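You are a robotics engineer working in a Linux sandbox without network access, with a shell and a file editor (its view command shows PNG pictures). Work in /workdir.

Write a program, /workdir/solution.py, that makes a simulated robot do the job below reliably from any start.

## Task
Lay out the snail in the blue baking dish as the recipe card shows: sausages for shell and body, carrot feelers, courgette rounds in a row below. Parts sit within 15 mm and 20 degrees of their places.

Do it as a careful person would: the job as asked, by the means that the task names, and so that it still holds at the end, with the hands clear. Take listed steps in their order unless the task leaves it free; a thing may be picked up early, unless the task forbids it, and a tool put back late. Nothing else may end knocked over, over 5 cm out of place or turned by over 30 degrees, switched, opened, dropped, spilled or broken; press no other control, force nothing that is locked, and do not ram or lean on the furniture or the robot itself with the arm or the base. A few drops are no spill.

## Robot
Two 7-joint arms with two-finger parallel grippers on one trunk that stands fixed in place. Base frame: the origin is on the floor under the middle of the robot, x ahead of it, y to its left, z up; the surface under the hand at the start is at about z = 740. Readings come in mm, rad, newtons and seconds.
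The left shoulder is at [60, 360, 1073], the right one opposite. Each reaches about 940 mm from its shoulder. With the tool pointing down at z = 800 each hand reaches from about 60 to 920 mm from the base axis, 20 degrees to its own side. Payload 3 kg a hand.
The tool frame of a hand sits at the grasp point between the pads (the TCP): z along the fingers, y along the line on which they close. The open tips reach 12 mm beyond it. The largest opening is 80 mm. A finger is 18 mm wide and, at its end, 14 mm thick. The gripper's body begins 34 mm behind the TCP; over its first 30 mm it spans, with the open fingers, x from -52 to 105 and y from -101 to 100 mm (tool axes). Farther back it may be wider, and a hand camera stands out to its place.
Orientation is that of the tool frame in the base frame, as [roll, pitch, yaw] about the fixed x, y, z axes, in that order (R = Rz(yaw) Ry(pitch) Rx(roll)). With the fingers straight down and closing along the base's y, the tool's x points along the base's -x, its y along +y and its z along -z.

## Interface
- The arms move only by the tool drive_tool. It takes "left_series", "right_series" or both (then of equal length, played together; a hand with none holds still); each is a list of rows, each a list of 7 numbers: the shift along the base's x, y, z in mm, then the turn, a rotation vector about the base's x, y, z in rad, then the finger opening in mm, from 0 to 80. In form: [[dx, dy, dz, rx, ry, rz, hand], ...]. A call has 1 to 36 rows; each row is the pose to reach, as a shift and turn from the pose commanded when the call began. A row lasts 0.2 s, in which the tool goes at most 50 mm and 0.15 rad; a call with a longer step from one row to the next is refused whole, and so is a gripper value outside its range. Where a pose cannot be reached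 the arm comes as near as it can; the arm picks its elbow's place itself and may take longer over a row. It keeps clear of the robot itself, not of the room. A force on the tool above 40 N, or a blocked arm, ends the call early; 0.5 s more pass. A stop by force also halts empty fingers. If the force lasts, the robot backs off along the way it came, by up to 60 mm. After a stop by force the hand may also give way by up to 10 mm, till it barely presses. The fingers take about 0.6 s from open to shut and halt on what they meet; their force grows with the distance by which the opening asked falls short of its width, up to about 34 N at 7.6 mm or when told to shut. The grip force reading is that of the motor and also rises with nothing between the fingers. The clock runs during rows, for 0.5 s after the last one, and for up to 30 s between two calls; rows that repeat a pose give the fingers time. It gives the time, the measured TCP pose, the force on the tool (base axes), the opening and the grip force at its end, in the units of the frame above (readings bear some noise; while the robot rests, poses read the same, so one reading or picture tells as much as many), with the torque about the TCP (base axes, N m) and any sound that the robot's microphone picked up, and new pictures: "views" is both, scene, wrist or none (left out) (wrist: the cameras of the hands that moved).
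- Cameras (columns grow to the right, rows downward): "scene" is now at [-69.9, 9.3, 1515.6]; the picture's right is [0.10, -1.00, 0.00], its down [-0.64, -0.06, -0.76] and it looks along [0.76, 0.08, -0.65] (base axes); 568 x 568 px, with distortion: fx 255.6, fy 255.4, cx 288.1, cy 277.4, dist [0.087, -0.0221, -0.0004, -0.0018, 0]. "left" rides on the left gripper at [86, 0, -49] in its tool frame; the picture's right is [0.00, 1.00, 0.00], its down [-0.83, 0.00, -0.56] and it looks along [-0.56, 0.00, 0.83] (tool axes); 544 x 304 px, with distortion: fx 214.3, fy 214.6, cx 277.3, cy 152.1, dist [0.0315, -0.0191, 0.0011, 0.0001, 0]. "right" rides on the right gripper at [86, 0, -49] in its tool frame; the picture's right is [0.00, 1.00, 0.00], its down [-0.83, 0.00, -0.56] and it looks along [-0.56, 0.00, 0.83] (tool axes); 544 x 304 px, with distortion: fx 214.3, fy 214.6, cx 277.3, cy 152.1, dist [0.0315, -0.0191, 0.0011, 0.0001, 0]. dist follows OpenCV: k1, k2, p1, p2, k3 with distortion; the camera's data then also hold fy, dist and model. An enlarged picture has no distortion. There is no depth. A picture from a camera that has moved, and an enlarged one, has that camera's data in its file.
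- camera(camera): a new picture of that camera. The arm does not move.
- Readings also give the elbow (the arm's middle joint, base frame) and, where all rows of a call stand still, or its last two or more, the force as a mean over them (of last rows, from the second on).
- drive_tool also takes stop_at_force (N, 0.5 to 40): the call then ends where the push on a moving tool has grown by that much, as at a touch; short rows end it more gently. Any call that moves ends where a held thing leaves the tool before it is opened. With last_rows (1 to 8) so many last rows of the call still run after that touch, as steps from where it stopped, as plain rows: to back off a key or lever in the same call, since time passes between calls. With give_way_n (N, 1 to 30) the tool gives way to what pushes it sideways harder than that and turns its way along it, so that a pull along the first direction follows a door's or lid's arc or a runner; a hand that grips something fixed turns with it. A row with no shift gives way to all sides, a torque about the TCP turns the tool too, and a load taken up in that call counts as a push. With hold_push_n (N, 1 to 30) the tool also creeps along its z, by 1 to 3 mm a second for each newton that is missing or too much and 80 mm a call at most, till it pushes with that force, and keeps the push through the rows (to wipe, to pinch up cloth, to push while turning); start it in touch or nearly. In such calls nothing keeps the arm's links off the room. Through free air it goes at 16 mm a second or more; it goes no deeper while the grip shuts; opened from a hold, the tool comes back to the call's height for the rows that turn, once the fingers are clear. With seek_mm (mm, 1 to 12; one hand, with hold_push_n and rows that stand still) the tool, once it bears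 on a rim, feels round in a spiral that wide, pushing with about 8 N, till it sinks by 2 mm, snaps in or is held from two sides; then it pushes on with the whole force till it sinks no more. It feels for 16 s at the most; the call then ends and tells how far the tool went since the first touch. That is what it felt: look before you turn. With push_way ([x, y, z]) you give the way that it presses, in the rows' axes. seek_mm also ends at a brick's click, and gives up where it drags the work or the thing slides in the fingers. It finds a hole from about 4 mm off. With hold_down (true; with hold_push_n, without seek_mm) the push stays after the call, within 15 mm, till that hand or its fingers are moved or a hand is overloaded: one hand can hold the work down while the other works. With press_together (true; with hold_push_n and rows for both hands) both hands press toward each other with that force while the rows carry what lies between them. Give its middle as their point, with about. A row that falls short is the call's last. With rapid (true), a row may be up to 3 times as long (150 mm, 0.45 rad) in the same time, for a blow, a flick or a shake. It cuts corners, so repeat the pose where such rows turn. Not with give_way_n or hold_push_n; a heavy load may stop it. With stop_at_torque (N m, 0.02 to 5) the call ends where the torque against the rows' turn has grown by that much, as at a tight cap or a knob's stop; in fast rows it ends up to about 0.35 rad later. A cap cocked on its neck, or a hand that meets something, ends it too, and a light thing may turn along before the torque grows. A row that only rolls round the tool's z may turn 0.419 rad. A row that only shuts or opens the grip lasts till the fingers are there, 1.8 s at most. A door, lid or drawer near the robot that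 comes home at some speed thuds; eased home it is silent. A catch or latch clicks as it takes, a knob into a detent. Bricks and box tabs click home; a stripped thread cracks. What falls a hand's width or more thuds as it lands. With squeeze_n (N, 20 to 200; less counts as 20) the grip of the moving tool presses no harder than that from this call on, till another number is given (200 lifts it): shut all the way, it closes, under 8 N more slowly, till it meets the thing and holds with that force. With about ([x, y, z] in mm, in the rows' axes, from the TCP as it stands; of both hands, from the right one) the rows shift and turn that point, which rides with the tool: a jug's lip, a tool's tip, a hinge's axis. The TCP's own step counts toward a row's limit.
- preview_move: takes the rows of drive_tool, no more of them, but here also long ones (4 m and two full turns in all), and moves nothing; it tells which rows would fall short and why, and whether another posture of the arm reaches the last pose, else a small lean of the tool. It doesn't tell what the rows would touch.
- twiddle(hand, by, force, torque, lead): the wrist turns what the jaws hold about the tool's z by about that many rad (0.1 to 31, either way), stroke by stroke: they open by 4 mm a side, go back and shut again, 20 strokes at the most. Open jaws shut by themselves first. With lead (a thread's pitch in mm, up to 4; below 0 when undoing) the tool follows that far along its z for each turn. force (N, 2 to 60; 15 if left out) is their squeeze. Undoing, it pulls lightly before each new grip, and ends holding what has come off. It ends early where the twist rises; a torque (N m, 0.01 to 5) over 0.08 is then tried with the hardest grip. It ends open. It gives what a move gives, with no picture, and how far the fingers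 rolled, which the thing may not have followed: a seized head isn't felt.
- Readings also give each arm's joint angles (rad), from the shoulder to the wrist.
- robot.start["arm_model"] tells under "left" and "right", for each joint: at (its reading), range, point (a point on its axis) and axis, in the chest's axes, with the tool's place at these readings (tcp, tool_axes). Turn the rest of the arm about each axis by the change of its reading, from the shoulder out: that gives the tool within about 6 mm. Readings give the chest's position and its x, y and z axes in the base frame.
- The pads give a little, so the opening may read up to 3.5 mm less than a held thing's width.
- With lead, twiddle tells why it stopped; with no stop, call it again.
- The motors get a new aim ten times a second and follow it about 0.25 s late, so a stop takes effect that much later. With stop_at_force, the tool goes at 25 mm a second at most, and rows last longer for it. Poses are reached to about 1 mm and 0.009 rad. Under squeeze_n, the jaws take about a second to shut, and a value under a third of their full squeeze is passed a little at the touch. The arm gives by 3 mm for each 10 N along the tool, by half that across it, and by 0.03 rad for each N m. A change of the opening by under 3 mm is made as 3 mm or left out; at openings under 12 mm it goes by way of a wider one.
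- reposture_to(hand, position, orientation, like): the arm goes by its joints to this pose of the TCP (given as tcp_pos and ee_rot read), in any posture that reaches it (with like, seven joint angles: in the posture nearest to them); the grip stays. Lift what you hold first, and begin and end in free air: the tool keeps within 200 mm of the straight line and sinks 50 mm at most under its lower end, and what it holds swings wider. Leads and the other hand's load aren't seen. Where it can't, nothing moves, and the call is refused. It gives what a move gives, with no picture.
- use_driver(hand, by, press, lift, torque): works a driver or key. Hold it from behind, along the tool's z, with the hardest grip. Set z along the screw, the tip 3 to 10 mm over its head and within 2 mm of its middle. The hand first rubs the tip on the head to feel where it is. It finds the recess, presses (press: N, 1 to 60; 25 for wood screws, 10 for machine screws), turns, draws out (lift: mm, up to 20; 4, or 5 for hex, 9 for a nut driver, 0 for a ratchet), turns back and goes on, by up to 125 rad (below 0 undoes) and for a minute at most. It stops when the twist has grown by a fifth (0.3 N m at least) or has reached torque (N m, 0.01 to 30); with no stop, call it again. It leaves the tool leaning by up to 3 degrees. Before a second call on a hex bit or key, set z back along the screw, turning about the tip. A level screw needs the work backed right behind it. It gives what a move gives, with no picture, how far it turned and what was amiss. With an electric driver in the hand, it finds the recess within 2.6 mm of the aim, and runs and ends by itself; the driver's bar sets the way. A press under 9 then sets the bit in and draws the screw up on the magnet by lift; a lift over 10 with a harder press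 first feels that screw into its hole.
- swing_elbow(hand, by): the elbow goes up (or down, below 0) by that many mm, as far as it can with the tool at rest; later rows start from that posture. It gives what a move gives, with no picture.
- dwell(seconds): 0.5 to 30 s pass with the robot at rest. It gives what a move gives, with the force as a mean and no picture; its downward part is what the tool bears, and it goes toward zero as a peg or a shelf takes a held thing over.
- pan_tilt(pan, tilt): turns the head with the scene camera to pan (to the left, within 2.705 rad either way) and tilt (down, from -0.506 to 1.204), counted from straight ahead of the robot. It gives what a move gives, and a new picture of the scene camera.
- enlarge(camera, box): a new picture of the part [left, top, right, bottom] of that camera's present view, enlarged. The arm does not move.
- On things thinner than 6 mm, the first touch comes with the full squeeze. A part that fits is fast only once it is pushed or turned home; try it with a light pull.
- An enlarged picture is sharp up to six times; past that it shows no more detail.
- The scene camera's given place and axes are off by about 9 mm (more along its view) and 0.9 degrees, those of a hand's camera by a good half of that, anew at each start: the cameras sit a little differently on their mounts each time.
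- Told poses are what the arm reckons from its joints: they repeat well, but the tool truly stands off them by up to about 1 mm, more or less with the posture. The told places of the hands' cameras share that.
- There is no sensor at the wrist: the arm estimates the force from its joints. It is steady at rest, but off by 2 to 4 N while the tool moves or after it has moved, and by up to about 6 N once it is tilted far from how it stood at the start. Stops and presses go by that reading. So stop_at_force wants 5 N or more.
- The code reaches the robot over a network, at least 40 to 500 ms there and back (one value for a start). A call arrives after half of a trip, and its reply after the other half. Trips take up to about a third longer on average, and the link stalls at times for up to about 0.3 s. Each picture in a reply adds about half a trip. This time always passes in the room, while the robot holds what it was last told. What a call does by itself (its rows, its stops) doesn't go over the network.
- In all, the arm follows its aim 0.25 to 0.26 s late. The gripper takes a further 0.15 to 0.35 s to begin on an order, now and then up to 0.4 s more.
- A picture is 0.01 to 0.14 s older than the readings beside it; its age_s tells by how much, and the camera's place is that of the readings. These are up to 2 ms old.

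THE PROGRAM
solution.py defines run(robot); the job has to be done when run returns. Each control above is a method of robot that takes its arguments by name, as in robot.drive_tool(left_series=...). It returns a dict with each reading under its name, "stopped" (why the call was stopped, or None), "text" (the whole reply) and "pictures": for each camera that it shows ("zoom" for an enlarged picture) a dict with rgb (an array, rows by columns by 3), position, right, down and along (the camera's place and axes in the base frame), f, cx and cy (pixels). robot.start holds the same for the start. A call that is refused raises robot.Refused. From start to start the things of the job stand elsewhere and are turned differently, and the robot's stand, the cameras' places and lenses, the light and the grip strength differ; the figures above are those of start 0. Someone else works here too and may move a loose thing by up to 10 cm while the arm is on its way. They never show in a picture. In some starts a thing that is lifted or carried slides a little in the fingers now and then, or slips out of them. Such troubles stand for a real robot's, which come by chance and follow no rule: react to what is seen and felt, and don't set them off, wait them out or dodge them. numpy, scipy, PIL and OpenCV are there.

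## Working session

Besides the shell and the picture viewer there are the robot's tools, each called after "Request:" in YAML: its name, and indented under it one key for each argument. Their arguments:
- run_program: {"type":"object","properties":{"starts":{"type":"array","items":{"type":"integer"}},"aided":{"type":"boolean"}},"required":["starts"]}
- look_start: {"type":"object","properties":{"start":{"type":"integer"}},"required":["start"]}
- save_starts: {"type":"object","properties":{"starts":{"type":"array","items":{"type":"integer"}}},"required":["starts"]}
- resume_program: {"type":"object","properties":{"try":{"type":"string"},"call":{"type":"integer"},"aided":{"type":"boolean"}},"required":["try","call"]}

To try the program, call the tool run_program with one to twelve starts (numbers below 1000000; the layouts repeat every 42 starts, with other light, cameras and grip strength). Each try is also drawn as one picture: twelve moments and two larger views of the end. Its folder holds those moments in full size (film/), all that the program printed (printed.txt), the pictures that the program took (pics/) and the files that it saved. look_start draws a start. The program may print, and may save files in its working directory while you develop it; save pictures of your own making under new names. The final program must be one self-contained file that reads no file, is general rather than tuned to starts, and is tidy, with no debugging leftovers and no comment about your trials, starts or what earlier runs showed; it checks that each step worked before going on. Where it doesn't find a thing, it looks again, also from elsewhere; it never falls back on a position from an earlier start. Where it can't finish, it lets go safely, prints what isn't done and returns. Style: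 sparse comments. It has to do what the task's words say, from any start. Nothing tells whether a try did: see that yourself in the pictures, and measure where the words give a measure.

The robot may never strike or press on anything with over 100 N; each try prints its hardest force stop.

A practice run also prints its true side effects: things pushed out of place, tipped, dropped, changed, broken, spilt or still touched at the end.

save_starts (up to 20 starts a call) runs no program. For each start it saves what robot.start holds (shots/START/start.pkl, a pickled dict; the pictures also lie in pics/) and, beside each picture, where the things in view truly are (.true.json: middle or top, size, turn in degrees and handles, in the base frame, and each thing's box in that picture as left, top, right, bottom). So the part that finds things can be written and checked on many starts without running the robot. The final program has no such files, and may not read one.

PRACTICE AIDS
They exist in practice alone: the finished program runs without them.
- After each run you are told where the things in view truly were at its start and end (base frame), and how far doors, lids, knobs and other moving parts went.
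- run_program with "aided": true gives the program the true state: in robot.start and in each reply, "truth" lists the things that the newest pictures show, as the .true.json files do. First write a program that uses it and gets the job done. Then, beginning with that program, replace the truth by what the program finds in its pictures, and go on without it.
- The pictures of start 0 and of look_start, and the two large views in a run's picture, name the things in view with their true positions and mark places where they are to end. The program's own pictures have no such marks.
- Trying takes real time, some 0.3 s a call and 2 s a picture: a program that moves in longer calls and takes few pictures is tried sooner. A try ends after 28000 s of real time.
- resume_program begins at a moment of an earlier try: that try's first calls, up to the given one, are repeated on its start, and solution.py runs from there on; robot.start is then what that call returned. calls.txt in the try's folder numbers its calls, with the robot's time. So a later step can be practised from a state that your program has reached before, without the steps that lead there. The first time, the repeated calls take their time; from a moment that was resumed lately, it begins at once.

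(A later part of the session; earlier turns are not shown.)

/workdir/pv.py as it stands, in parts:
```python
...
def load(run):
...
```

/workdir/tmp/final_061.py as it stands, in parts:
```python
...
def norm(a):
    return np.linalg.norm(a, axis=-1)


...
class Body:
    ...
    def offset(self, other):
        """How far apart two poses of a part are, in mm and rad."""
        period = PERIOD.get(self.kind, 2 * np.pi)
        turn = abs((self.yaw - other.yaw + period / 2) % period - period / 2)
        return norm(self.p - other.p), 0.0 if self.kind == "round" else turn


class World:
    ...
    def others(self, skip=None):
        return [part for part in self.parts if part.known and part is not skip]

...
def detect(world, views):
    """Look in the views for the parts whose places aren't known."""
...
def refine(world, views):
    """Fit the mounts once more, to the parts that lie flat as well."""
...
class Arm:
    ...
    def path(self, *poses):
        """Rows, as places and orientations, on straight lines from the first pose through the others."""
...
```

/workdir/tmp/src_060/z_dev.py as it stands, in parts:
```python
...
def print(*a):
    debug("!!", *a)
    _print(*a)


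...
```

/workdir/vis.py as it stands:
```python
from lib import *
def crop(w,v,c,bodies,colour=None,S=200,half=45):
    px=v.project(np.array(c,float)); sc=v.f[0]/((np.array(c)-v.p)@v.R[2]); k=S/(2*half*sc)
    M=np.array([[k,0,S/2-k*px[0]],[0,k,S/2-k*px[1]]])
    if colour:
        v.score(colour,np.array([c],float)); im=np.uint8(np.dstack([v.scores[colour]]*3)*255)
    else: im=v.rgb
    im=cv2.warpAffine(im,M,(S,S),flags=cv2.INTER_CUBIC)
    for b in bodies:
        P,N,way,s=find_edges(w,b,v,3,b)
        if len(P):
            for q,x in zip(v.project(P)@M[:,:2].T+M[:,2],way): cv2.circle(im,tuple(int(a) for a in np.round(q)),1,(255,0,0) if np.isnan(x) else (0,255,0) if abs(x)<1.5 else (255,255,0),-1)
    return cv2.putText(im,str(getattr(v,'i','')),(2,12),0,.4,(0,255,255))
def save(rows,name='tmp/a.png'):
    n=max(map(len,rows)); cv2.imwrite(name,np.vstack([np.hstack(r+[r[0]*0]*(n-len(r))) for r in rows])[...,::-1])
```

```bash
cd /workdir; cat src/e_job.py
```

```text
# ---------------------------------------------------------------- the job

# Where a hand looks from: ahead of, outward of and above the board's middle; the tool's turn and lean.
SURVEY = [(-60, 20, 184, 1.2, 0), (-70, 60, 254, 0.3, 0), (-30, 130, 254, -1.3, 0), (-200, 290, 214, 0, -0.2),
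          (-10, 330, 184, 0, 0), (-50, 420, 184, -1.3, 0), (80, 370, 184, -2.8, 0.25)]
SLOTS = [slot for step in RECIPE for slot in step]
ASIDE = (105.0, 25.0)  # right of the shell: where a pale sausage is compared with the laid ones, in the same light
SETTLE = 1.2  # a part is let go this far above the floor, so as not to press it
GENTLE_GRIP = 20.3  # N; under a harder grip, the push of a second hand would crush a sausage


class Job:
    def __init__(self, robot):
        self.robot, self.world, self.dish_moved, self.doubted = robot, None, False, set()
        self.arms = [Arm(robot, "left", 1), Arm(robot, "right", -1)]
        self.laid, self.tries, self.last, self.troubles = {}, dict.fromkeys(SLOTS, 0), None, 0
        self.squeezes = []

    def attempt(self, step, *arguments):
        """Do a step; if it goes wrong, say so and give False."""
        try:
            step(*arguments)
            return True
        except (Mishap, self.robot.Refused, ValueError, IndexError) as trouble:
            if isinstance(trouble, (ValueError, IndexError)): debug(_tb.format_exc())
            print(f"Trouble: {trouble}.")
            self.troubles += 1
            return False

    def park(self, arm):
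        if arm.at(arm.rest, DOWN):
            return
        if self.world:
            arm.travel(self.world, arm.rest, DOWN)
        elif arm.move((arm.rest, DOWN)):
            raise Mishap(f"the {arm.name} hand can't move aside")

    def use(self, arm):
        self.park(self.arms[arm is self.arms[0]])
        if arm.tangled and not arm.load:
            debug("   untangle", arm.name)
            arm.untangle(self.world)

    def nearest_arm(self, p):
        return min(self.arms, key=lambda arm: norm(arm.shoulder - p))

    # ------------------------------------------------------------ looking

    def find_dish(self):
        for arm in self.arms:
            self.park(arm)
        for pan, tilt in ((None, None), (0.0, 0.8), (0.3, 0.65), (-0.3, 0.65), (0.0, 0.5)):
            reply = self.robot.camera(camera="scene") if pan is None else self.robot.pan_tilt(pan=pan, tilt=tilt)
            place = spot_dish(View(reply["pictures"]["scene"], Camera()))
            if place:
                return place
        raise Mishap("the blue dish isn't in sight")

    def look_over(self, arm, stations, twist=0.0):
        self.use(arm)
        board = self.world.board
        return [arm.look(self.world, board.world(np.array([ahead, arm.side * outward, above])), turn + twist, lean)
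                for ahead, outward, above, turn, lean in stations]

    def survey(self, stations=SURVEY, twist=0.0):
        first, second = sorted(self.arms, key=lambda arm: arm.at(arm.rest, DOWN))
        return self.look_over(first, stations, twist) + self.look_over(second, stations, twist)

    def begin(self):
        self.world = world = World(*self.find_dish())
        views = self.survey()
        calibrate(world, views)
        if agreement(world, world.dish, views)[0] < 0.6:
            raise Mishap("the dish isn't where it seemed to be")
        detect(world, views)
        refine(world, views)
        for part, pale in paleness(world, world.parts, views).items():
            part.suspect = part.shape.rocks and pale > 0.16
            if pale > 0.1: debug(f"   survey: {part.kind} {part.p} pale {pale:.2f}")

    def follow_dish(self):
        """Find the dish anew; what lies in it has gone with it."""
        world, old = self.world, self.world.dish
        x, y, yaw = self.find_dish()
        world.dish = old.moved((x, y, old.p[2]), rot_z(yaw))
        views = self.survey(SURVEY[:3])
        fit_dish(world, views)
        adjust(world, [world.dish], views, (8, 5, 3, 2), sliding)
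        for part in world.others():
            if rect_distance(old.local(part.p), *Dish.size) < 0:
                part.p, part.R = world.dish.world(old.local(part.p)), world.dish.R @ old.R.T @ part.R
                part.views = []
        review(world, views)
        self.dish_moved = False

    def look_round(self, p, twist):
        arm = self.nearest_arm(p)
        self.use(arm)
        return [arm.look(self.world, np.array([p[0], p[1], z]), turn - twist)
                for z, turn in ((880, 0.9), (930, -0.3), (880, -1.5))]

    def locate(self):
        """Find what is missing: first round the place where it was, then everywhere."""
        if self.dish_moved:
            self.follow_dish()
        for part in self.world.parts:
            if not part.known and part.searches < 3:
                if part.p.any():
                    review(self.world, self.look_round(part.p, 0.3 * part.searches))
                if not part.known:
                    twist = (-0.4, 0.4, -0.8)[part.searches]
                    for other in self.world.parts:
                        other.searches += 1
                    review(self.world, self.survey(twist=twist))
        for part in self.world.others():
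            part.searches = 0

    def check_dish(self, arm):
        """Where the hand's view casts doubt on the dish's place, look from higher up."""
        if not dish_stands(self.world, [arm.view]) and not contents_stand(self.world, arm.view):
            debug("   dish in doubt")
            pose = arm.aim_p, arm.aim_R
            self.confirm_dish(self.look_over(arm, SURVEY[:2]))
            arm.travel(self.world, *pose, look=True)

    def confirm_dish(self, views):
        self.dish_moved = not dish_stands(self.world, views)
        if self.dish_moved:
            raise Mishap("the dish has moved")

    def check_parts(self, view):
        """Track the parts in a new view; gives those that don't lie as they were thought to."""
        changed = set()
        for part in self.world.others():
            before = part.moved(part.p, part.R)
            part.known = track(self.world, part, [view])
            shift, turn = part.offset(before)
            if not part.known or shift > 2.5: debug(f"   track {part.kind} {before.p} known {part.known} {shift:.1f} {turn:.2f}")
            if not part.known or shift > 4 or turn > 0.12:
                changed.add(part)
        return changed

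    # ------------------------------------------------------------ handling

    def approach(self, arm, part, p, R, opening):
        """Hover, look once more, and go down to the pose by feel; gives the shift that the look called for."""
        self.use(arm)
        arm.grip, before = float(np.clip(opening, 0, 80)), part.moved(part.p, part.R)
        arm.travel(self.world, p - HOVER * R[:, 2], R, look=True)
        self.check_dish(arm)
        rechecked, self.doubted = self.doubted, self.check_parts(arm.view)
        if self.doubted - rechecked:
            raise Mishap("something seems to have moved")
        for other in self.doubted:
            other.known = True
        shift = part.world(before.local(p)) - p
        if abs(arm.opening - arm.grip) > 2:
            arm.set_grip(arm.grip)
        hover = p + shift - HOVER * R[:, 2], R
        if arm.move(hover, (p + shift, R), stop_at_force=8) and norm(arm.p - p - shift) > 3:
            debug("   stop at", arm.p, "for", p + shift)
            arm.move(hover)
            part.known = False
            raise Mishap(f"the fingers met something above the {part.kind}")
        return shift

    def withdraw(self, arm):
        back = arm.aim_p - 32 * arm.aim_R[:, 2]
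        if arm.move((back, arm.aim_R), (back + 40 * UP, arm.aim_R), look=True):
            arm.see()

    def pick(self, arm, part, grasp):
        self.world.failed_grasps.append(grasp)  # till it has worked
        self.approach(arm, part, grasp.p, grasp.R, grasp.opening)
        self.shut_on(arm, part, grasp)
        self.world.failed_grasps.pop()

    def shut_on(self, arm, part, grasp):
        arm.set_grip(0)
        if abs(grasp.width - arm.opening - 2) > 2: debug(f"   opening {arm.opening:.1f} for {grasp.width:.1f}")
        if not 0.6 * grasp.width - 1 < arm.opening < grasp.width + 4 + 20 * abs(grasp.skew):
            arm.set_grip(min(grasp.opening, arm.opening + WIDE_RELEASE))
            self.withdraw(arm)
            part.known = False
            raise Mishap(f"the fingers didn't shut on the {part.kind}")
        arm.load, arm.hold, part.views = part, grasp[None], []
        arm.hold.cost = np.zeros(1)
        self.squeezes.append(arm.squeeze)

    def reach(self, arm, options):
        """The grasps that this arm can get to."""
        options = options[:]
        hover = carried(HAND_POINTS, options.p - HOVER * options.R[..., 2], options.R)
        options.cost = (options.cost + arm_cost(arm, options.p, options.R) + 0.3 * arm.at(arm.rest, DOWN)
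                        + cramp(self.world.card_distance(hover).min(-1), 12, 4, 7)
                        + 0.04 * abs(arm.angles(options.p, options.R)[1] - arm.angles(arm.p, arm.R)[1]))
        return options.best()

    def plan(self, part, goal, skews=(0.0,)):
        """Ways to move the part, cheapest first: cost, arm, grasp, and whether it goes straight to the goal."""
        plans, every = [], grasps(self.world, part, skews)
        for arm in self.arms:
            options = self.reach(arm, every)
            if not options:
                continue
            direct = goal and layings(self.world, arm, part, goal, options[options.skew == 0], disc(6, 3), 300)
            if direct:
                plans.append((direct.cost[0], arm, direct[0], True))
            options.cost = options.cost + relay_cost(part, options) + 2.5 + 3 * part.relays
            options = options.best()
            if options:
                plans.append((options.cost[0], arm, options[0], False))
        return sorted(plans, key=lambda plan: plan[0])

    def relay(self, arm, goal):
        """Where to set the held part down in the open, best placed for going on to the goal."""
        world, part = self.world, arm.load
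        options = relays(world, arm, part, arm.hold, self.nearest_arm(goal.p) if goal else arm, goal)
        if not options:
            raise Mishap(f"there is no room for the {part.kind}")
        if goal:
            options = options.distinct(options.to_R[:, :2, 0] * 1.5, options.to_p[:, :2] / 90)[:6]
            pose = part.p, part.R
            for k in range(len(options)):
                self.release_at(part, options.to_p[k], options.to_R[k], arm.hold)
                options.cost[k] += min([plan[0] for plan in self.plan(part, goal) if plan[3]] + [30])
            part.p, part.R = pose
            debug("   relay costs", options.cost)
        return options.best()[0]

    def release_at(self, part, p, R, hold):
        part.p, part.R = p + R @ hold.held_p[0], R @ hold.held_R[0]
        part.face_up()
        adopt(part, laid_flat(self.world, part))

    def check_hold(self, arm):
        """See in the hand's last view how the part lies between the fingers."""
        world, part, hold = self.world, arm.load, arm.hold
        part.p, part.R = arm.p + arm.R @ hold.held_p[0], arm.R @ hold.held_R[0]
        if part.relays < 3:
            fit_held(world, part, arm.view)
        _d = (part.p - arm.p) @ arm.R - hold.held_p[0], np.degrees(rotvec(arm.R.T @ part.R @ hold.held_R[0].T))
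        if norm(_d[0]) > 1 or norm(_d[1]) > 2: debug(f"   held {agreement(world, part, [arm.view])[0]:.2f}", *_d, arm.opening)
        if arm.opening < 4:
            raise Mishap(f"the {part.kind} has slipped out")
        hold.held_p, hold.held_R = ((part.p - arm.p) @ arm.R)[None], (arm.R.T @ part.R)[None]

    def carry(self, arm, goal, direct):
        """Lay the held part at the goal, or else in the open."""
        world, part, hold = self.world, arm.load, arm.hold
        aims = direct and layings(world, arm, part, goal, hold, disc(8, 2), 50)
        aim = aims[0] if aims else self.relay(arm, goal)
        arm.travel(world, aim.to_p + HOVER * UP, aim.to_R, look=True)
        if not self.dish_moved:
            self.check_dish(arm)
        self.check_hold(arm)
        gap = RELEASE if aims else WIDE_RELEASE
        if aims:
            aims = layings(world, arm, part, goal, hold, disc(8, 2), 50)
            if aims:
                aim = aims[0]
                if aim.cost > 1.5: debug(f"   aim cost {aim.cost:.1f} shift", aim.to_p + aim.to_R @ aim.held_p - goal.p)
            elif norm(rotvec(hold.held_R[0] @ aim.held_R.T)) > 0.26 or norm(hold.held_p[0] - aim.held_p) > 5:
                part.relays += 1
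                return self.carry(arm, goal, False)
        R = aim.to_R
        p = resting(world, part.shape, aim.to_p, R, hold.held_p[0], hold.held_R[0], aim.width + gap)[0]
        if norm(p + HOVER * UP - arm.p) > 15 or norm(rotvec(R @ arm.R.T)) > 0.15:
            arm.travel(world, p + HOVER * UP, R)
        stop = arm.move((p + HOVER * UP, R), (p + SETTLE * UP, R), stop_at_force=6)
        if stop and (abs(arm.p[2] - p[2]) > 1.5 or "as much as" not in stop): debug("   set-down stop", arm.p - p, stop[:75] if "as much as" not in stop else "")
        if stop and (arm.p[2] > p[2] + 9 or arm.opening < 4):
            raise Mishap(f"the {part.kind} didn't come down")
        self.let_go(arm, gap)
        self.check_parts(arm.view)

    def let_go(self, arm, gap):
        self.release_at(arm.load, arm.p, arm.R, arm.hold)
        arm.load, width = None, min(arm.hold.width[0], arm.opening + 3.5)
        arm.set_grip(max(width, arm.opening + 1) + gap)
        self.withdraw(arm)

    def drag(self, arm, part, drag):
        shift = self.approach(arm, part, drag.p + 6 * UP, drag.R, drag.opening)
        arm.move((drag.p + shift - 3 * UP, drag.R), stop_at_force=5)
        places, frames = dragged(part, drag, np.r_[np.zeros(4), np.linspace(0, 1, 24)])
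        arm.follow(places + arm.aim_p - places[0], frames, hold_push_n=7, push_way=[0, 0, -1])
        arm.move((arm.p + 15 * UP, arm.R))
        self.withdraw(arm)
        part.p, part.R, part.known = part.p + drag.shift, rot_z(drag.turn) @ part.R, False

    def shift(self, parts, goal):
        """Bring one of the parts to the goal or nearer to that end; with no goal, out of the way."""
        best = None
        for part in parts:
            plans = self.plan(part, goal)
            if plans and (not best or plans[0][0] < best[0] - 1):
                best = *plans[0], part
            if best and best[0] < 2:
                break
        part = self.last = best[4] if best else parts[0]
        if not best or best[0] > 9 or part.misses > 1:
            arm = self.nearest_arm(part.p)
            now = freeing_cost(self.world, arm, part)
            drag = part.flat and now > 7 - 3 * part.misses and best_drag(self.world, arm, part, now + 2 * part.misses)
            if drag:
                debug(f"  drag {part.kind} {part.p} {np.degrees(part.yaw):.0f} now {now:.1f} cost {drag.cost:.1f} by {drag.shift} {np.degrees(drag.turn):.0f}")
                part.misses = 0
                return self.drag(arm, part, drag)
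            plans = self.plan(part, goal, SKEWS)
            if not plans:
                return self.make_room(part, goal)
            best = *plans[0], part
        _, arm, grasp, direct, part = best
        debug(f"  {arm.name} takes {part.kind} {part.p} tilt {np.degrees(part.tilt):.0f} cost {best[0]:.1f} direct {direct} lean {np.degrees(np.arccos(-grasp.R[2, 2])):.0f}")
        doubtful = part.tilt > 0.3 and (part.shape.rocks or part.tilt > 1.1)
        part.misses += 1
        self.pick(arm, part, grasp)
        part.misses, part.relays = 0, part.relays + (not direct)
        self.carry(arm, goal, direct)
        part.known &= not doubtful

    def hand_over(self, giver, taker):
        """The hands face each other, and the taker grips the part from its other side."""
        world, part = self.world, giver.load
        giver.travel(world, giver.aim_p + HOVER * UP, giver.aim_R, look=True)
        self.check_hold(giver)
        giver.travel(world, MEETING, meeting_frame(giver))
        options = takeovers(world, taker, part, giver.hold, giver.p, giver.R)
        if not options:
            raise Mishap(f"the {taker.name} hand has no room on the {part.kind}")
        grasp = options[0]
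        debug(f"   takeover cost {grasp.cost:.1f} width {grasp.width:.1f}", grasp.p, grasp.held_p)
        taker.grip = grasp.opening
        try:
            taker.travel(world, grasp.p - 1.4 * HOVER * grasp.R[:, 2], grasp.R)
            if taker.move((grasp.p, grasp.R), stop_at_force=8) and norm(taker.p - grasp.p) > 3:
                self.withdraw(taker)
                raise Mishap(f"the {taker.name} hand didn't get to the {part.kind}")
            self.shut_on(taker, part, grasp)
            giver.load = None
            giver.set_grip(giver.hold.width[0] + 2 * RELEASE)
            self.withdraw(giver)
        finally:
            self.park(taker if giver.load else giver)
            giver.tangled = taker.tangled = True

    def turn_over(self, part, goal):
        """Bring a sausage's browned side up, and set it down at the goal or in the open."""
        part.flips, self.last = part.flips + 1, part
        part.upside_down = part.flips < 4
        plans, every = [], grasps(self.world, part)
        for giver, taker in (self.arms, self.arms[::-1]):
            options = self.reach(giver, every)
            options = options.distinct(options.along * 20, options.held_R[:, 2] * 3)
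            for k in range(min(len(options), 30)):
                taken = takeovers(self.world, taker, part, options[k:k + 1], MEETING, meeting_frame(giver))
                if taken:
                    plans.append((options.cost[k] + taken.cost[0], giver, taker, options[k]))
        cost, giver, taker, grasp = min(plans, key=lambda plan: plan[0], default=(BARRED, None, None, None))
        debug(f"  turn over {part.kind} {part.p} cost {cost:.1f}", giver and giver.name, grasp and grasp.held_p)
        if not part.flat or cost > 10:
            return self.shift([part], goal)
        if taker.tangled:
            self.use(taker)
        self.pick(giver, part, grasp)
        self.hand_over(giver, taker)
        part.upside_down, part.other_tone = False, part.tone
        self.carry(taker, goal, True)

    def make_room(self, part, goal):
        """Take a neighbour away from a part that can't be gripped."""
        skin = part.world(part.shape.skin)
        crowd = [other for other in self.world.others(part)
                 if other not in self.laid.values() and other.distance(skin).min() < 30]
        if not goal or not crowd:
            part.known = False
            raise Mishap(f"the {part.kind} can't be gripped")
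        self.shift(crowd, None)

    def recover(self):
        """Get the hands empty and off the work."""
        for arm in self.arms:
            for _ in range(3):
                if not arm.load:
                    break
                arm.set_grip(0)
                if arm.opening < 4:
                    self.release_at(arm.load, arm.p, arm.R, arm.hold)
                    arm.load.known, arm.load = False, None
                    break
                if arm.tangled:
                    self.attempt(arm.untangle, self.world)
                if self.dish_moved:
                    self.attempt(self.follow_dish)
                self.attempt(self.carry, arm, None, False)
            if arm.load:
                arm.move((np.array([*arm.p[:2], TABLE_Z]), arm.R), stop_at_force=6)
                part = arm.load
                self.let_go(arm, WIDE_RELEASE)
                part.known = False
            if arm.tangled and self.world:
                self.attempt(arm.untangle, self.world)

    # ------------------------------------------------------------ the recipe

    def in_place(self, part, slot, strict=False):
        shift, turn = part.offset(self.world.goal(slot))
        far, askew = (9, 11) if strict else (12.5, 16)
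        return part.known and part.tilt < 0.2 and shift < far and np.degrees(turn) < askew

    def advance(self, slot):
        """Take one step toward filling the slot, unless it is filled or no part is left for it."""
        self.locate()
        world, goal = self.world, self.world.goal(slot)
        strict = not self.laid.pop(slot, None) and self.tries[slot] < 4
        free = [part for part in world.others() if part not in self.laid.values()]
        parts = sorted((part for part in free if part.kind == goal.kind), key=lambda part: norm(part.p - goal.p))
        begun = [part for part in parts if norm(part.p - goal.p) < 30] or [part for part in parts if part is self.last]
        parts = begun[:1] or [part for part in parts if not part.suspect][:3] or parts[:1]
        aside = world.goal((goal.kind, *ASIDE, slot[3]))
        if parts and parts[0].upside_down:
            self.tries[slot] = 0
            self.turn_over(parts[0], aside)
        elif parts and parts[0].suspect:
            if world.level(parts[0].p) != FLOOR_Z and self.tries[slot] < 5:
                return self.shift(parts, aside)
            self.tries[slot], parts[0].relays, parts[0].suspect = 0, 0, False
            self.inspect()
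        elif parts and self.in_place(parts[0], slot, strict):
            self.laid[slot] = parts[0]
        elif parts:
            if self.tries[slot] > 0: debug(f"{slot} try {self.tries[slot] + 1}")
            skin = goal.world(goal.shape.skin)
            blockers = [part for part in free if part is not parts[0] and part.distance(skin).min() < 14]
            self.shift(blockers or parts, None if blockers else goal)

    def fill(self, slot):
        while self.tries[slot] < 14 and self.troubles < 40:
            if not self.attempt(self.advance, slot):
                self.recover()
            if slot in self.laid or all(part.kind != slot[0] or part.searches >= 3 or part in self.laid.values()
                                        for part in self.world.parts):
                return
            self.tries[slot] += 1

    def missing(self, slots=SLOTS):
        return [slot for slot in slots if slot not in self.laid or not self.in_place(self.laid[slot], slot)]

    def inspect(self):
        views = self.survey(SURVEY[:3])
        self.confirm_dish(views)
        adjust(self.world, [self.world.dish], views, (8, 5, 3, 2), sliding)
        for part in self.world.contents():
            chosen = best_views(part, views, least=0.4)
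            if len(chosen) > 1:
                found, quality = fit(self.world, part, chosen, (6, 4, 3, 2), part)
                adopt(part, found)
                part.known = quality > 0.55
        gentle = np.median(self.squeezes or 0) < GENTLE_GRIP
        for part, tone in paleness(self.world, self.world.contents(), views).items():
            part.tone, part.pale = tone, tone > max(0.3, part.other_tone - 0.15)
            part.suspect = part.upside_down = part.pale and gentle and part.shape.rocks and part.flips < 4
            if tone > 0.1: debug(f"   inspection: {part.kind} {part.p} pale {tone:.2f} grip {np.median(self.squeezes):.1f}")
        self.laid = {slot: part for slot, part in self.laid.items() if not part.upside_down}
        self.locate()

    def work(self):
        for _ in range(3):
            if self.attempt(self.begin):
                break
            self.recover()
        else:
            return
        slots = []
        for step in RECIPE:
            slots += step
            for _ in range(3):
                for slot in slots + step:
                    self.fill(slot)
                if self.attempt(self.inspect) and not self.missing(slots):
                    break
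                debug("inspection:", self.missing(slots))
                self.recover()
                for part in self.world.parts:
                    part.searches = min(part.searches, 2)

    def report(self):
        names = {kind: f"{kind} sausage" for kind in SHAPES} | {"round": "courgette round", "carrot": "carrot stick"}
        missing = Counter(names[slot[0]] for slot in self.missing())
        for name, count in missing.items():
            print(f"Not done: {count} x {name} not in place.")
        if not missing:
            print("Every part of the snail is in its place.")
        for part in self.laid.values():
            if part.pale:
                print(f"A {names[part.kind]} still lies with its pale side up.")


def run(robot):
    job = Job(robot)
    try:
        job.work()
    finally:
        job.recover()
        for arm in job.arms:
            job.attempt(job.park, arm)
    debug("END", " ".join(f"{slot[0][:2]}:{part.offset(job.world.goal(slot))[0]:.0f}/{np.degrees(part.offset(job.world.goal(slot))[1]):.0f}" for slot, part in job.laid.items()), "DISH", job.world.dish.p[0], job.world.dish.p[1], job.world.dish.yaw)
    job.report()
```

```bash
cd /workdir; cat pv.py; cat t_41.py; ls runs | sed 's/_start.*//' | sort | uniq -c | tail -20; ls runs/061_start41 runs/060_start152
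```

```text
"""Survey views from a run's saved pictures (works for final builds)."""
import glob,json,os,numpy as np,solution as S
from PIL import Image
np.set_printoptions(suppress=True,precision=2,linewidth=200)
C=np.array([[0,1,0],[-.829,0,-.559],[-.559,0,.829]])
def pic(f):
    j=json.load(open(f[:-3]+'json')); j['rgb']=np.array(Image.open(f).convert('RGB')); return j
def view(f,cams,opening=80):
    j=pic(f); name=os.path.basename(f)[4:-4]
    R=np.array([j['right'],j['down'],j['along']]).T@C; u,_,vt=np.linalg.svd(R); R=u@vt
    v=S.View(j,cams[name],(np.array(j['position'])-R@[86,0,-49],R,opening)); v.i=int(os.path.basename(f)[:3]); return v
def load(run):
    fs=[f for f in sorted(glob.glob(f'runs/{run}/pics/*.png')) if not os.path.basename(f).startswith('000')]
    cams={'left':S.Camera(),'right':S.Camera()}
    place=S.spot_dish(S.View(pic([f for f in fs if 'scene' in f][0]),S.Camera()))
    wr=[f for f in fs if 'scene' not in f]
    views=[view(f,cams) for f in wr[:14]]
    w=S.World(*place); S.calibrate(w,views)
    return w,views,cams,wr
import pv,solution as S,numpy as np,cv2,sys
w,views,cams,wr=pv.load('061_start41')
S.detect(w,views); S.refine(w,views)
print([p.kind for p in w.parts if not p.known],[c.white for c in cams.values()])
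b=S.Body('straight',(617,-439,749),S.rot_z(np.radians(6)))
import vis
vs=S.best_views(b,views,6)
print([(v.i,S.agreement(w,b,[v])) for v in vs])
vis.save([[vis.crop(w,v,b.p,[],S=260,half=60) for v in vs],[vis.crop(w,v,b.p,[b],'meat',S=260,half=60) for v in vs]],'tmp/b.png')
for v in vs:
    c=v.log_colour()-v.camera.white
    for name,pts in (('saus',b.world(b.shape.beads)+6*S.UP),('wood',b.world(b.shape.beads)+(0,-30,-9))):
        px=np.int32(v.project(pts[v.shows(pts)])); 
        if len(px): x=c[px[:,1],px[:,0]]; print(v.i,name,'u',np.median(x[:,0]-x[:,1]).round(2),'v',np.median(x[:,1]-x[:,2]).round(2),'L',np.median(x[:,1]).round(2),np.median(v.rgb[px[:,1],px[:,0]],0))
xs, ys = np.meshgrid(np.arange(-340, 300, 2.0), np.arange(-590, 590, 2.0), indexing="ij")
grid = w.board.world(np.stack([xs, ys, 0 * xs + 14], -1)); points = grid.reshape(-1, 3)
weights = [(view.merit(points) * ~w.hidden(view.p, points)) ** 6 for view in views]
chart=np.float32((sum(k * view.score('meat', points) for k, view in zip(weights, views)) / (sum(weights) + 1e-5)).reshape(xs.shape))
solid = cv2.morphologyEx(np.uint8(chart > 0.45), cv2.MORPH_OPEN, np.ones((4, 4)))
cv2.imwrite('tmp/b.png',cv2.resize(np.uint8(255*np.vstack([chart[::-1,::-1],solid[::-1,::-1]])),None,fx=1.5,fy=1.5))
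      1 042
      1 043
      1 044
      6 045
     12 046
     12 047
     10 048
      1 049
      1 050
      1 051
      1 052
      1 053
      1 054
      8 055
      1 056
      1 057
      1 058
      1 059
     12 060
     10 061
runs/060_start152:
calls.txt
debug.txt
film
film.png
log.pkl
pics
printed.txt
solution.py

runs/061_start41:
calls.txt
film
film.png
pics
printed.txt
solution.py
```

```bash
cd /workdir; cat src/b_vision.py
```

```text
# ---------------------------------------------------------------- vision

class Camera:
    """A camera's white point, and its mounting error as a shift and turn in its own axes."""

    def __init__(self):
        self.white, self.shift, self.turn = np.zeros(3), np.zeros(3), np.zeros(3)


class View:
    def __init__(self, picture, camera, tool=None):
        self.camera, self.rgb, self.scores = camera, picture["rgb"], {}
        u, _, vt = np.linalg.svd(np.array([picture["right"], picture["down"], picture["along"]], float))
        self.told_R, self.told_p = u @ vt, np.array(picture["position"], float)
        self.f = np.array([picture["f"], picture.get("fy", picture["f"])])
        self.centre = np.array([picture["cx"], picture["cy"]])
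        self.lens = np.array(picture.get("dist", np.zeros(5)), float)
        self.tool, self.mask = tool, None

    @property
    def p(self):
        return self.told_p + self.camera.shift @ self.told_R

    @property
    def R(self):
        return self.told_R @ rot(self.camera.turn @ self.told_R).T

    def project(self, points):
        q = (points - self.p) @ self.R.T
        x, y = (q[..., k] / np.maximum(q[..., 2], 1e-3) for k in (0, 1))
        r2 = np.minimum(x * x + y * y, 2.6)
        k1, k2, p1, p2, k3 = self.lens
        gain = 1 + r2 * (k1 + r2 * (k2 + r2 * k3))
        x, y = x * gain + 2 * p1 * x * y + p2 * (r2 + 2 * x * x), y * gain + p1 * (r2 + 2 * y * y) + 2 * p2 * x * y
        return np.clip(np.stack([x, y], -1) * self.f + self.centre, -5000, 5000)

    def shows(self, points):
        """Whether the points fall in the picture, clear of the fingers."""
        if self.mask is None:
            self.mask = np.zeros(self.rgb.shape[:2], np.uint8)
            self.mask[3:-3, 3:-3] = 1
            if self.tool:
                p, R, opening = self.tool
                for finger in np.split(finger_points(opening), 2):
                    root = finger[finger[:, 2] < 0]
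                    for piece in (finger[finger[:, 2] > -4] - 1.5 * UP, np.vstack([root, root * (1, 1, 0) - 34 * UP])):
                        hull = cv2.convexHull(np.int32(self.project(piece @ R.T + p)))
                        cv2.fillPoly(self.mask, [hull], 0)
                        cv2.polylines(self.mask, [hull], True, 0, 6)
        pixels = np.int32(np.clip(self.project(points) + 0.5, 0, np.array(self.mask.shape[::-1]) - 1))
        return self.mask[pixels[..., 1], pixels[..., 0]] > 0

    def log_colour(self):
        return np.log(cv2.GaussianBlur(self.rgb.astype(np.float32), (0, 0), 0.8) + 8)

    def score(self, colour, points):
        """How much the picture has that colour at the points, from 0 to 1."""
        if colour not in self.scores:
            red, green, blue = np.moveaxis(self.log_colour() - self.camera.white, -1, 0)
            u, v = red - green, green - blue
            greenness = np.minimum(v - 1.4 * u, v - 0.85 * u)
            wood = greenness[(u > 0.06) & (u < 0.3)]
            wood = np.clip(np.percentile(wood, 85), 0.01, 0.09) if len(wood) > 3000 else 0.01
            light = cv2.blur(self.rgb, (3, 3))[..., 0]
            fading = np.interp(light, (150, 230), (1, 0.6))
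            value = {"meat": ((u - 0.65 * v) / fading - 0.05) / 0.15,
                     "red": np.maximum((u - 0.14) / 0.24, (light > 247) * (u + v - 0.4) / 0.3),
                     "orange": np.minimum((u + v - 0.45) / 0.36, (v - 0.7 * u - 0.01) / 0.14),
                     "green": np.minimum(greenness - wood - 0.02, 0.25 - u) / 0.11,
                     "blue": -(u + v + 0.05) / 0.24, "white": 1.25 - (u + v) / 0.28}[colour]
            self.scores[colour] = np.clip(value, 0, 1).astype(np.float32)
        pixels = self.project(points)
        return map_coordinates(self.scores[colour], [pixels[..., 1], pixels[..., 0]], order=1, mode="nearest")

    def merit(self, points):
        """Near, steep views count the most."""
        sight = self.p - points
        return self.shows(points) * (sight[..., 2] / norm(sight)) * (200 / norm(sight))


def balance_white(world, views):
    grid = np.array([(x, side * y, 6.0) for x in range(-150, 151, 15) for y in range(250, 411, 15) for side in (1, -1)])
    points = world.board.world(grid)
    for camera in {view.camera for view in views}:
        samples = []
        for view in (view for view in views if view.camera is camera):
            pixels = np.int32(view.project(points[view.shows(points) & ~world.hidden(view.p, points)]))
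            samples.append(view.log_colour()[pixels[:, 1], pixels[:, 0]])
            view.scores = {}
        samples = np.vstack(samples)
        camera.white = np.median(samples - samples[:, 1:2], 0)


def overlapped(world, view, points, colour, skip):
    """Whether another part covers the points in the view, or joins them in the same colour."""
    result = np.zeros(len(points), bool)
    eye = view.p
    sight, depth = unit(points - eye), norm(points - eye)
    for part in world.others(skip):
        if norm(np.cross(part.p - eye, sight)).min(initial=99) < 60:
            beads = part.world(part.shape.beads) - eye
            along = sight @ beads.T
            near = dot(beads, beads) - along ** 2 < (part.shape.bead_radius + 1.0) ** 2
            alike = (part.shape.colour == "green") == (colour == "green")
            result |= (near & ((along < depth[:, None] + 5) | alike)).any(1)
    return result


def find_edges(world, body, view, span, skip):
    """Visible outline points of a body, their normals, the way from them to the seen edge, and px per mm."""
    eye = view.p
    points, normals = body.shape.outline(body.local(eye))
    points, normals = body.world(points), normals @ body.R.T
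    shown = view.shows(points) & view.shows(points + normals) & ~world.hidden(eye, points + 0.6 * UP)
    points, normals = points[shown], normals[shown]
    shown = ~overlapped(world, view, points, body.shape.colour, skip)
    points, normals = points[shown], normals[shown]
    scale = norm(view.project(points + normals) - view.project(points))
    if not len(points):
        return points, normals, scale, scale
    pitch = np.maximum(0.5 / scale, 0.3)
    count = int(span / np.median(pitch)) + 8
    steps = np.arange(-count, count + 1)
    colour = "red" if body.kind == "carrot" else body.shape.colour
    profile = view.score(colour, points[:, None] + (pitch[:, None] * steps)[..., None] * normals[:, None])
    smooth = uniform_filter1d(profile, 5, axis=1)
    drop = smooth[:, :-9] - smooth[:, 9:]
    above, below = profile[:, 4:-5], profile[:, 5:-4]
    valid = (above >= 0.5) & (below < 0.5) & (drop > 0.4)
    way = pitch[:, None] * (steps[4:-5] + (above - 0.5) / np.maximum(above - below, 1e-6))
    pick = np.arange(len(points)), np.where(valid, drop - 0.4 * abs(way) / span, -9).argmax(1)
    return points, normals, np.where(valid[pick], way[pick], np.nan), scale


def adjust(world, bodies, views, spans, stiffness, cameras=(), skip=None):
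    """Move the bodies, and the mounts of the given cameras, till the outlines lie on the seen edges.

    stiffness(body) weighs a body's shift and turn away from the pose that it had before, and its blur in px."""
    anchors = [(body.p.copy(), body.R, stiffness(body)) for body in bodies]
    size = 7 * len(bodies) + 6 * len(cameras)
    for span in spans:
        rows, ways, prior, pull = [], [], np.zeros((size, size)), np.zeros(size)
        for i, body in enumerate(bodies):
            k = 7 * i
            p, R, weight = anchors[i]
            prior[k:k + 7, k:k + 7] = weight
            pull[k:k + 7] = weight @ np.r_[p - body.p, rotvec(R @ body.R.T), 0]
            for view in views:
                points, normals, way, scale = find_edges(world, body, view, span, skip or body)
                seen = ~np.isnan(way)
                points, normals, scale = points[seen], normals[seen], np.minimum(scale[seen], 2.0)
                row = np.zeros((len(points), size))
                row[:, k:k + 7] = np.c_[normals, np.cross(points - body.p, normals), 1 / scale]
                if view.camera in cameras:
                    j, axes = 7 * len(bodies) + 6 * cameras.index(view.camera), view.told_R.T
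                    row[:, j:j + 6] = -np.c_[normals @ axes, np.cross(points - view.p, normals) @ axes]
                rows.append(row * scale[:, None])
                ways.append(way[seen] * scale)
        for i, camera in enumerate(cameras):
            j = 7 * len(bodies) + 6 * i
            weight = np.array([5, 5, 12, 0.012, 0.012, 0.012]) ** -2.0
            prior[j:j + 6, j:j + 6], pull[j:j + 6] = np.diag(weight), -weight * np.r_[camera.shift, camera.turn]
        rows, ways, step = np.vstack(rows), np.concatenate(ways), np.zeros(size)
        for width in (0.6 * span, 0.3 * span, 0.25 * span):
            weighted = rows.T / (1 + ((ways - rows @ step) / width) ** 2)
            step = np.linalg.solve(weighted @ rows + prior, weighted @ ways + pull)
        for i, body in enumerate(bodies):
            body.p, body.R = body.p + step[7 * i:7 * i + 3], rot(step[7 * i + 3:7 * i + 6]) @ body.R
        for i, camera in enumerate(cameras):
            change = step[7 * len(bodies) + 6 * i:][:6]
            camera.shift, camera.turn = camera.shift + change[:3], camera.turn + change[3:]


def leeway(*sigmas):
    return np.diag(np.array(sigmas, float) ** -2)


def sliding(body):
    return leeway(20, 20, 0.01, 1e-4, 1e-4, 0.5, 0.35)


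def floating(body):
    return leeway(20, 20, 8, 0.4, 0.4, 0.5, 0.35)


def agreement(world, body, views, skip=None, tolerance=1.4):
    """The share of the visible outline that lies on an edge, and how many of its points are visible."""
    hits = total = 0
    for view in views:
        _, _, way, scale = find_edges(world, body, view, tolerance + 2.1, skip or body)
        seen = ~np.isnan(way)
        swell = np.clip(np.median(way[seen]), 0, 1.5) if seen.any() else 0
        miss = np.where(seen, way - swell, 99) / np.maximum(1.6 / scale, tolerance)
        hits, total = hits + (1 / (1 + miss ** 4)).sum(), total + len(way)
    return hits / max(total, 1), total


def best_views(body, views, count=4, least=0.12):
    merit = [view.merit(body.world(body.shape.beads)).mean() for view in views]
    return [views[i] for i in np.argsort(merit)[::-1][:count] if merit[i] > least]


def laid_flat(world, body):
    flat = body.moved(body.p, rot(swing(body.R[:, 2], UP)) @ body.R)
    flat.p[2], flat.flat = world.level(body.p) + body.shape.half_height, True
    return flat


def rocked(flat):
    """A gently bent sausage also stays on its back, with its ends in the air."""
    return flat.moved(flat.p + np.sqrt(0.5) * flat.shape.bulge * UP, flat.R @ rot([-np.pi / 4, 0, 0]))


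def fit(world, guess, views, spans, skip):
    """The pose near the guess that the views show, taken as flat where that fits as well; and its agreement."""
    free = guess.moved(guess.p, guess.R)
    free.views, free.flat = views, False
    adjust(world, [free], views, spans, floating, skip=skip)
    free.face_up()
    options = [(free, 0.0)]
    flat = laid_flat(world, free)
    for body in [flat, rocked(flat)] if flat.shape.rocks else [flat]:
        if abs(body.p[2] - free.p[2]) < 6:
            adjust(world, [body], views, (4, 3, 2), sliding, skip=skip)
            skin = body.world(body.shape.skin)
            level = np.ptp(world.level(body.p + 1.1 * (skin - body.p))) == 0
            alone = level and world.part_distance(skin, skip).min() > -2
            if world.fixed_distance(skin).min() > -2.5:
                options.append((body, (0.2 if alone else 0.06) - 0.02 * (body is not flat)))
    best = guess, 0.0, 0.0
    for body, bonus in options:
        quality, total = agreement(world, body, views, skip)
        skin = body.world(body.shape.skin)
        rests = world.fixed_distance(skin).min() > -6 and world.distance(skin, skip).min() < 6
        if rests and total >= 20 and (body.tilt < 1.2 or body.kind == "round") and quality + bonus > best[2]:
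            best = body, quality, quality + bonus
    return best[:2]


def adopt(part, found):
    part.p, part.R, part.flat, part.views, part.known = found.p, found.R, found.flat, found.views, True


def template_guesses(world, kind, blob, grid):
    """Flat poses of that kind which cover the blob of the top-down map best."""
    shape, cell = SHAPES[kind], norm(grid[0, 1] - grid[0, 0])
    span = np.arange(-30, 31) * cell
    patch = np.stack([*np.meshgrid(span, span, indexing="ij"), np.zeros((61, 61))], -1)
    found = []
    for yaw in [0.0] if kind == "round" else np.arange(0, PERIOD.get(kind, 2 * np.pi), np.pi / 12):
        distance = shape.distance(patch @ rot_z(yaw))
        inside, ring = distance < 0, (distance > 2) & (distance < 9)
        match = cv2.filter2D(blob, -1, np.float32(inside / inside.sum() - 0.7 * ring / ring.sum()),
                             borderType=cv2.BORDER_CONSTANT)
        at = np.unravel_index(match.argmax(), match.shape)
        found.append((match[at], laid_flat(world, Body(kind, grid[at], rot_z(world.board.yaw + yaw)))))
    found.sort(key=lambda pair: -pair[0])
    guesses = []
    for match, guess in found:
        if match > max(0.3, found[0][0] - 0.25) and all(guess.offset(other)[1] > 1 for other in guesses):
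            guesses.append(guess)
    return guesses[:2]


def detect(world, views):
    """Look in the views for the parts whose places aren't known: by their plain colours, then by fainter ones."""
    xs, ys = np.meshgrid(np.arange(-340, 300, 2.0), np.arange(-590, 590, 2.0), indexing="ij")
    grid = world.board.world(np.stack([xs, ys, 0 * xs + 14], -1))
    points = grid.reshape(-1, 3)
    weights = [(view.merit(points) * ~world.hidden(view.p, points)) ** 6 for view in views]
    for gain, colour in ((gain, colour) for gain in (1, 2.5) for colour in ("green", "orange", "meat")):
        if all(part.known for part in world.parts if part.shape.colour == colour):
            continue
        chart = sum(w * view.score(colour, points) for w, view in zip(weights, views)) / (sum(weights) + 1e-5)
        chart = np.float32(np.minimum(gain * chart, 1).reshape(xs.shape))
        chart = np.maximum(chart, binary_fill_holes(chart > 0.45) * np.float32(0.8 if colour == "green" else 0))
        tried = {}
        while True:
            missing = {part.kind: part for part in world.parts if not part.known and part.shape.colour == colour}
            for part in world.others():
                near = norm(grid - part.p) < 70
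                chart[near] *= part.distance(grid[near] * (1, 1, 0) + part.p[2] * UP) > 3
            solid = cv2.morphologyEx(np.uint8(chart > 0.45), cv2.MORPH_OPEN, np.ones((4, 4)))
            count, labels, stats, _ = cv2.connectedComponentsWithStats(solid)
            options = []
            for i in (i for i in range(1, count) if 50 < stats[i, 4] < 3000):
                left, top, width, height, _ = stats[i]
                box = np.s_[max(top - 12, 0):top + height + 12, max(left - 12, 0):left + width + 12]
                for kind in missing:
                    key = (kind, *stats[i])
                    if key not in tried:
                        tried[key] = fit_blob(world, kind, chart[box] * (labels[box] == i), grid[box], views)
                    found, quality = tried[key]
                    if quality > 0.6:
                        inside = labels[box] == i
                        distance = found.distance(grid[box] * (1, 1, 0) + found.p[2] * UP)
                        if inside[distance < 0].sum() > 0.5 * (distance < 0).sum():
                            options.append((quality + 0.5 * (distance[inside] < 4).mean(), key))
            if not options:
                break
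            key = max(options)[1]
            adopt(missing[key[0]], tried[key][0])
            tried[key] = None, 0


def fit_blob(world, kind, blob, grid, views):
    best = None, 0.0
    for leans in ([(0, 0)], [(0.7, 0), (-0.7, 0)] + [(0, 0.7), (0, -0.7), (1.5, 0), (0, 1.5)] * (kind == "round")):
        for guess in template_guesses(world, kind, blob, grid):
            chosen = best_views(guess, views)
            for lean in leans if chosen else ():
                start = guess.moved(guess.p, guess.R @ rot([*lean, 0]))
                best = max(best, fit(world, start, chosen, (12, 9, 6, 4, 3, 2), start), key=lambda pair: pair[1])
        if not 0.4 < best[1] < 0.85:
            break
    return best


def track(world, part, views):
    """Confirm or correct a part's pose by new views; False if they show that it isn't there."""
    views = best_views(part, views, least=0.45)
    if agreement(world, part, views)[1] < 18:
        return True
    trial = part.moved(part.p, part.R)
    adjust(world, [trial], views, (9, 6, 4, 3, 2), sliding, skip=part)
    shift, turn = trial.offset(part)
    quality = agreement(world, trial, views, part)[0]
    if quality > 0.55 and shift < 2.5 and turn < 0.07 and part.views:
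        part.views = views + best_views(part, part.views, max(4 - len(views), 0))
        adjust(world, [part], part.views, (3, 2), sliding if part.flat else floating)
    elif quality > 0.7 and part.flat and world.level(trial.p) == world.level(part.p):
        trial.views = views
        adopt(part, trial)
    else:
        rough = agreement(world, part, views, tolerance=3)[0]
        return shift < 3.5 and turn < 0.15 and rough > (0.55 if part.views else 0.75)
    return True


def review(world, views):
    """Bring the parts up to date with new views."""
    for part in world.others():
        part.known = track(world, part, views)
    for part in world.parts:
        if not part.known and best_views(part, views):
            found, quality = fit(world, part, best_views(part, views), (12, 9, 6, 4, 3, 2), part)
            if quality > 0.75:
                adopt(part, found)
    if len(world.others()) < len(world.parts):
        detect(world, views)


def beyond_noise(values, noise):
    return values ** 5 / (values ** 4 + np.array(noise) ** 4)


def fit_held(world, part, view):
    """Correct the pose of a part between the fingers where the view clearly shows that it has slid."""
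    p, R, _ = view.tool
    pivot, to_tool = p + 5 * R[:, 2], np.eye(7)
    to_tool[:3, :3], to_tool[:3, 3:6], to_tool[3:6, 3:6] = R.T, np.cross(pivot - part.p, R.T), R.T
    stiffness = to_tool.T @ leeway(1.5, 0.6, 1.5, 0.15, 0.1, 0.1, 1.5) @ to_tool
    quality, total = agreement(world, part, [view])
    best, found = max(quality + 0.25, 0.55), None
    for slide, pitch in [(0, 0)] + [(0, 0.35), (0, -0.35), (10, 0), (-10, 0)] * bool(quality < 0.35 and total >= 15):
        turn = rot(pitch * R[:, 1])
        trial = part.moved(pivot + turn @ (part.p - pivot) + slide * R[:, 0], turn @ part.R)
        adjust(world, [trial], [view], (9, 6, 4, 3, 2), lambda body: stiffness, skip=part)
        quality, total = agreement(world, trial, [view], part)
        if total >= 10 and quality > best:
            best, found = quality + 0.15, trial
    if found:
        sight = unit(pivot - view.p)
        axes = np.column_stack([sight, R[:, 1], np.cross(sight, R[:, 1])])
        shift = axes @ beyond_noise((found.world(part.local(pivot)) - pivot) @ axes, (12, 2, 2))
        turn = R @ beyond_noise(rotvec(found.R @ part.R.T) @ R, (0.2, 0.1, 0.14))
        part.p, part.R = pivot + shift + rot(turn) @ (part.p - pivot), rot(turn) @ part.R


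def paleness(world, parts, views):
    """How much paler than the others each curved sausage looks; their undersides aren't browned."""
    found = {}
    for view in views:
        colour, tones = view.log_colour(), {}
        for part in (part for part in parts if part.known and part.kind not in PERIOD):
            beads = part.world(part.shape.beads)
            sight = unit(view.p - beads)
            side = unit(np.cross(part.shape.tangents @ part.R.T, sight))
            points = np.vstack([beads + part.shape.half_height * unit(sight + UP) + d * side for d in (-3, 0, 3)])
            pixels = np.int32(view.project(points[view.shows(points) & ~world.hidden(view.p, points)]) + 0.5)
            if len(pixels) >= 20 and view.merit(beads).mean() > 0.15:
                tones[part] = np.median(colour[pixels[:, 1], pixels[:, 0]], 0) @ (-1, 3, -1)
        for part in tones if len(tones) > 1 else ():
            rest = [tone for other, tone in tones.items() if other is not part]
            found.setdefault(part, []).append(tones[part] - np.median(rest))
    return {part: np.median(values) for part, values in found.items()}


def spot_dish(view):
    """The dish's rough place (x, y, yaw) in a view from the head, or None."""
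    xs, ys = np.meshgrid(np.arange(300, 1100, 4.0), np.arange(-600, 600, 4.0), indexing="ij")
    grid = np.stack([xs, ys, 0 * xs + (FLOOR_Z + RIM_Z) / 2], -1)
    colour = view.log_colour()
    pixels = view.project(grid)
    blue = map_coordinates(colour[..., 2] - colour[..., 0], [pixels[..., 1], pixels[..., 0]], order=1)
    for threshold in (0.26, 0.2, 0.34, 0.14, 0.42, 0.08):
        mask = cv2.morphologyEx(np.uint8(blue > threshold), cv2.MORPH_CLOSE, np.ones((3, 3)))
        mask = cv2.morphologyEx(np.uint8(binary_fill_holes(mask)), cv2.MORPH_OPEN, np.ones((7, 7)))
        for contour in cv2.findContours(mask, cv2.RETR_EXTERNAL, cv2.CHAIN_APPROX_NONE)[0]:
            (x, y), (a, b), angle = cv2.minAreaRect(np.float32(grid[contour[:, 0, 1], contour[:, 0, 0], :2]))
            area = 16 * cv2.contourArea(cv2.convexHull(contour))
            if 245 < min(a, b) < 320 and 360 < max(a, b) < 425 and area > 0.85 * a * b:
                return x, y, wrap(2 * np.radians(angle + (90 if a > b else 0))) / 2
    return None


def fit_dish(world, views):
    """From a rough place, shift the dish to where the views show the most contrast across its rim, and fit it."""
    dish, shifts = world.dish, disc(120, 8)
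    inner, outer = (dish.world(dish.shape.loop + way * dish.shape.normals) + shifts[:, None] for way in (-10, 10))
    contrast = sum((view.score("blue", inner) - view.score("blue", outer)) * view.shows(inner) * view.shows(outer)
                   for view in views)
    dish.p = dish.p + shifts[contrast.sum(1).argmax()]
    adjust(world, [dish], views, (20, 12), sliding)


def dish_stands(world, views):
    quality, total = agreement(world, world.dish, views, tolerance=4.5)
    return total < 15 or quality > 0.45


def contents_stand(world, view):
    """Whether the view shows parts in the dish, and where they were."""
    seen = np.reshape([agreement(world, part, [view], tolerance=3) for part in world.contents()], (-1, 2))
    return seen[:, 0] @ seen[:, 1] > max(0.6 * seen[:, 1].sum(), 30)


def calibrate(world, views):
    """Fit the dish, the board and the cameras' mounts to the views."""
    cameras = list(dict.fromkeys(view.camera for view in views))
    balance_white(world, views)
    fit_dish(world, views)
    adjust(world, [world.dish], views, (20, 12, 8, 5, 3, 2), sliding, cameras)
    world.board = world.board.moved(world.dish.p * (1, 1, 0) + (BOARD_Z - 6) * UP, world.dish.R)
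    for view in views:
        view.mask = None
    balance_white(world, views)
    adjust(world, [world.board], views, (20, 10, 5, 3), sliding)


def refine(world, views):
    """Fit the mounts once more, to the parts that lie flat as well."""
    cameras = list(dict.fromkeys(view.camera for view in views))
    flat = [part for part in world.others() if part.flat]
    adjust(world, [world.dish, world.board] + flat, views, (3, 2, 2), sliding, cameras)
    for part in world.others():
        adopt(part, fit(world, part, part.views, (3, 2), part)[0])
```

```bash
cd /workdir; export OMP_NUM_THREADS=1; cat > t_reg.py <<'EOF'
import pv,glob,numpy as np,solution as S,pickle,sys,os,importlib.util,time
spec=importlib.util.spec_from_file_location('old','tmp/final_061.py'); O=importlib.util.module_from_spec(spec); spec.loader.exec_module(O)
runs=[os.path.basename(d) for r in ('061','060','055','048','047','046') for d in sorted(glob.glob(f'runs/{r}_start*'))][int(sys.argv[1])::2]
for run in runs:
    res=[]
    for M in (S,O):
        pv.S=M; t=time.time()
        w,views,cams,wr=pv.load(run); M.detect(w,views); M.refine(w,views); res.append((w,time.time()-t))
    (a,ta),(b,tb)=res
    diffs=[]
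    for p in a.others():
        same=[q for q in b.others() if q.kind==p.kind]
        q=min(same,key=lambda q:np.linalg.norm(q.p-p.p),default=None)
        if q is None or np.linalg.norm(q.p-p.p)>1.5 or p.offset(q)[1]>0.08: diffs.append((p.kind,p.p.round(),q and (np.linalg.norm(q.p-p.p).round(1),round(p.offset(q)[1],2))))
    print(run,len(a.others()),len(b.others()),round(ta),round(tb),diffs,flush=True)
EOF
(python t_reg.py 0 > tmp/reg0.txt 2>&1 &) ; python t_reg.py 1 > tmp/reg1.txt 2>&1; cat tmp/reg0.txt tmp/reg1.txt
```

```text
Still running in the background as job /tmp/bash_jobs.1000/558d5ad38562 (pid 16658).
```

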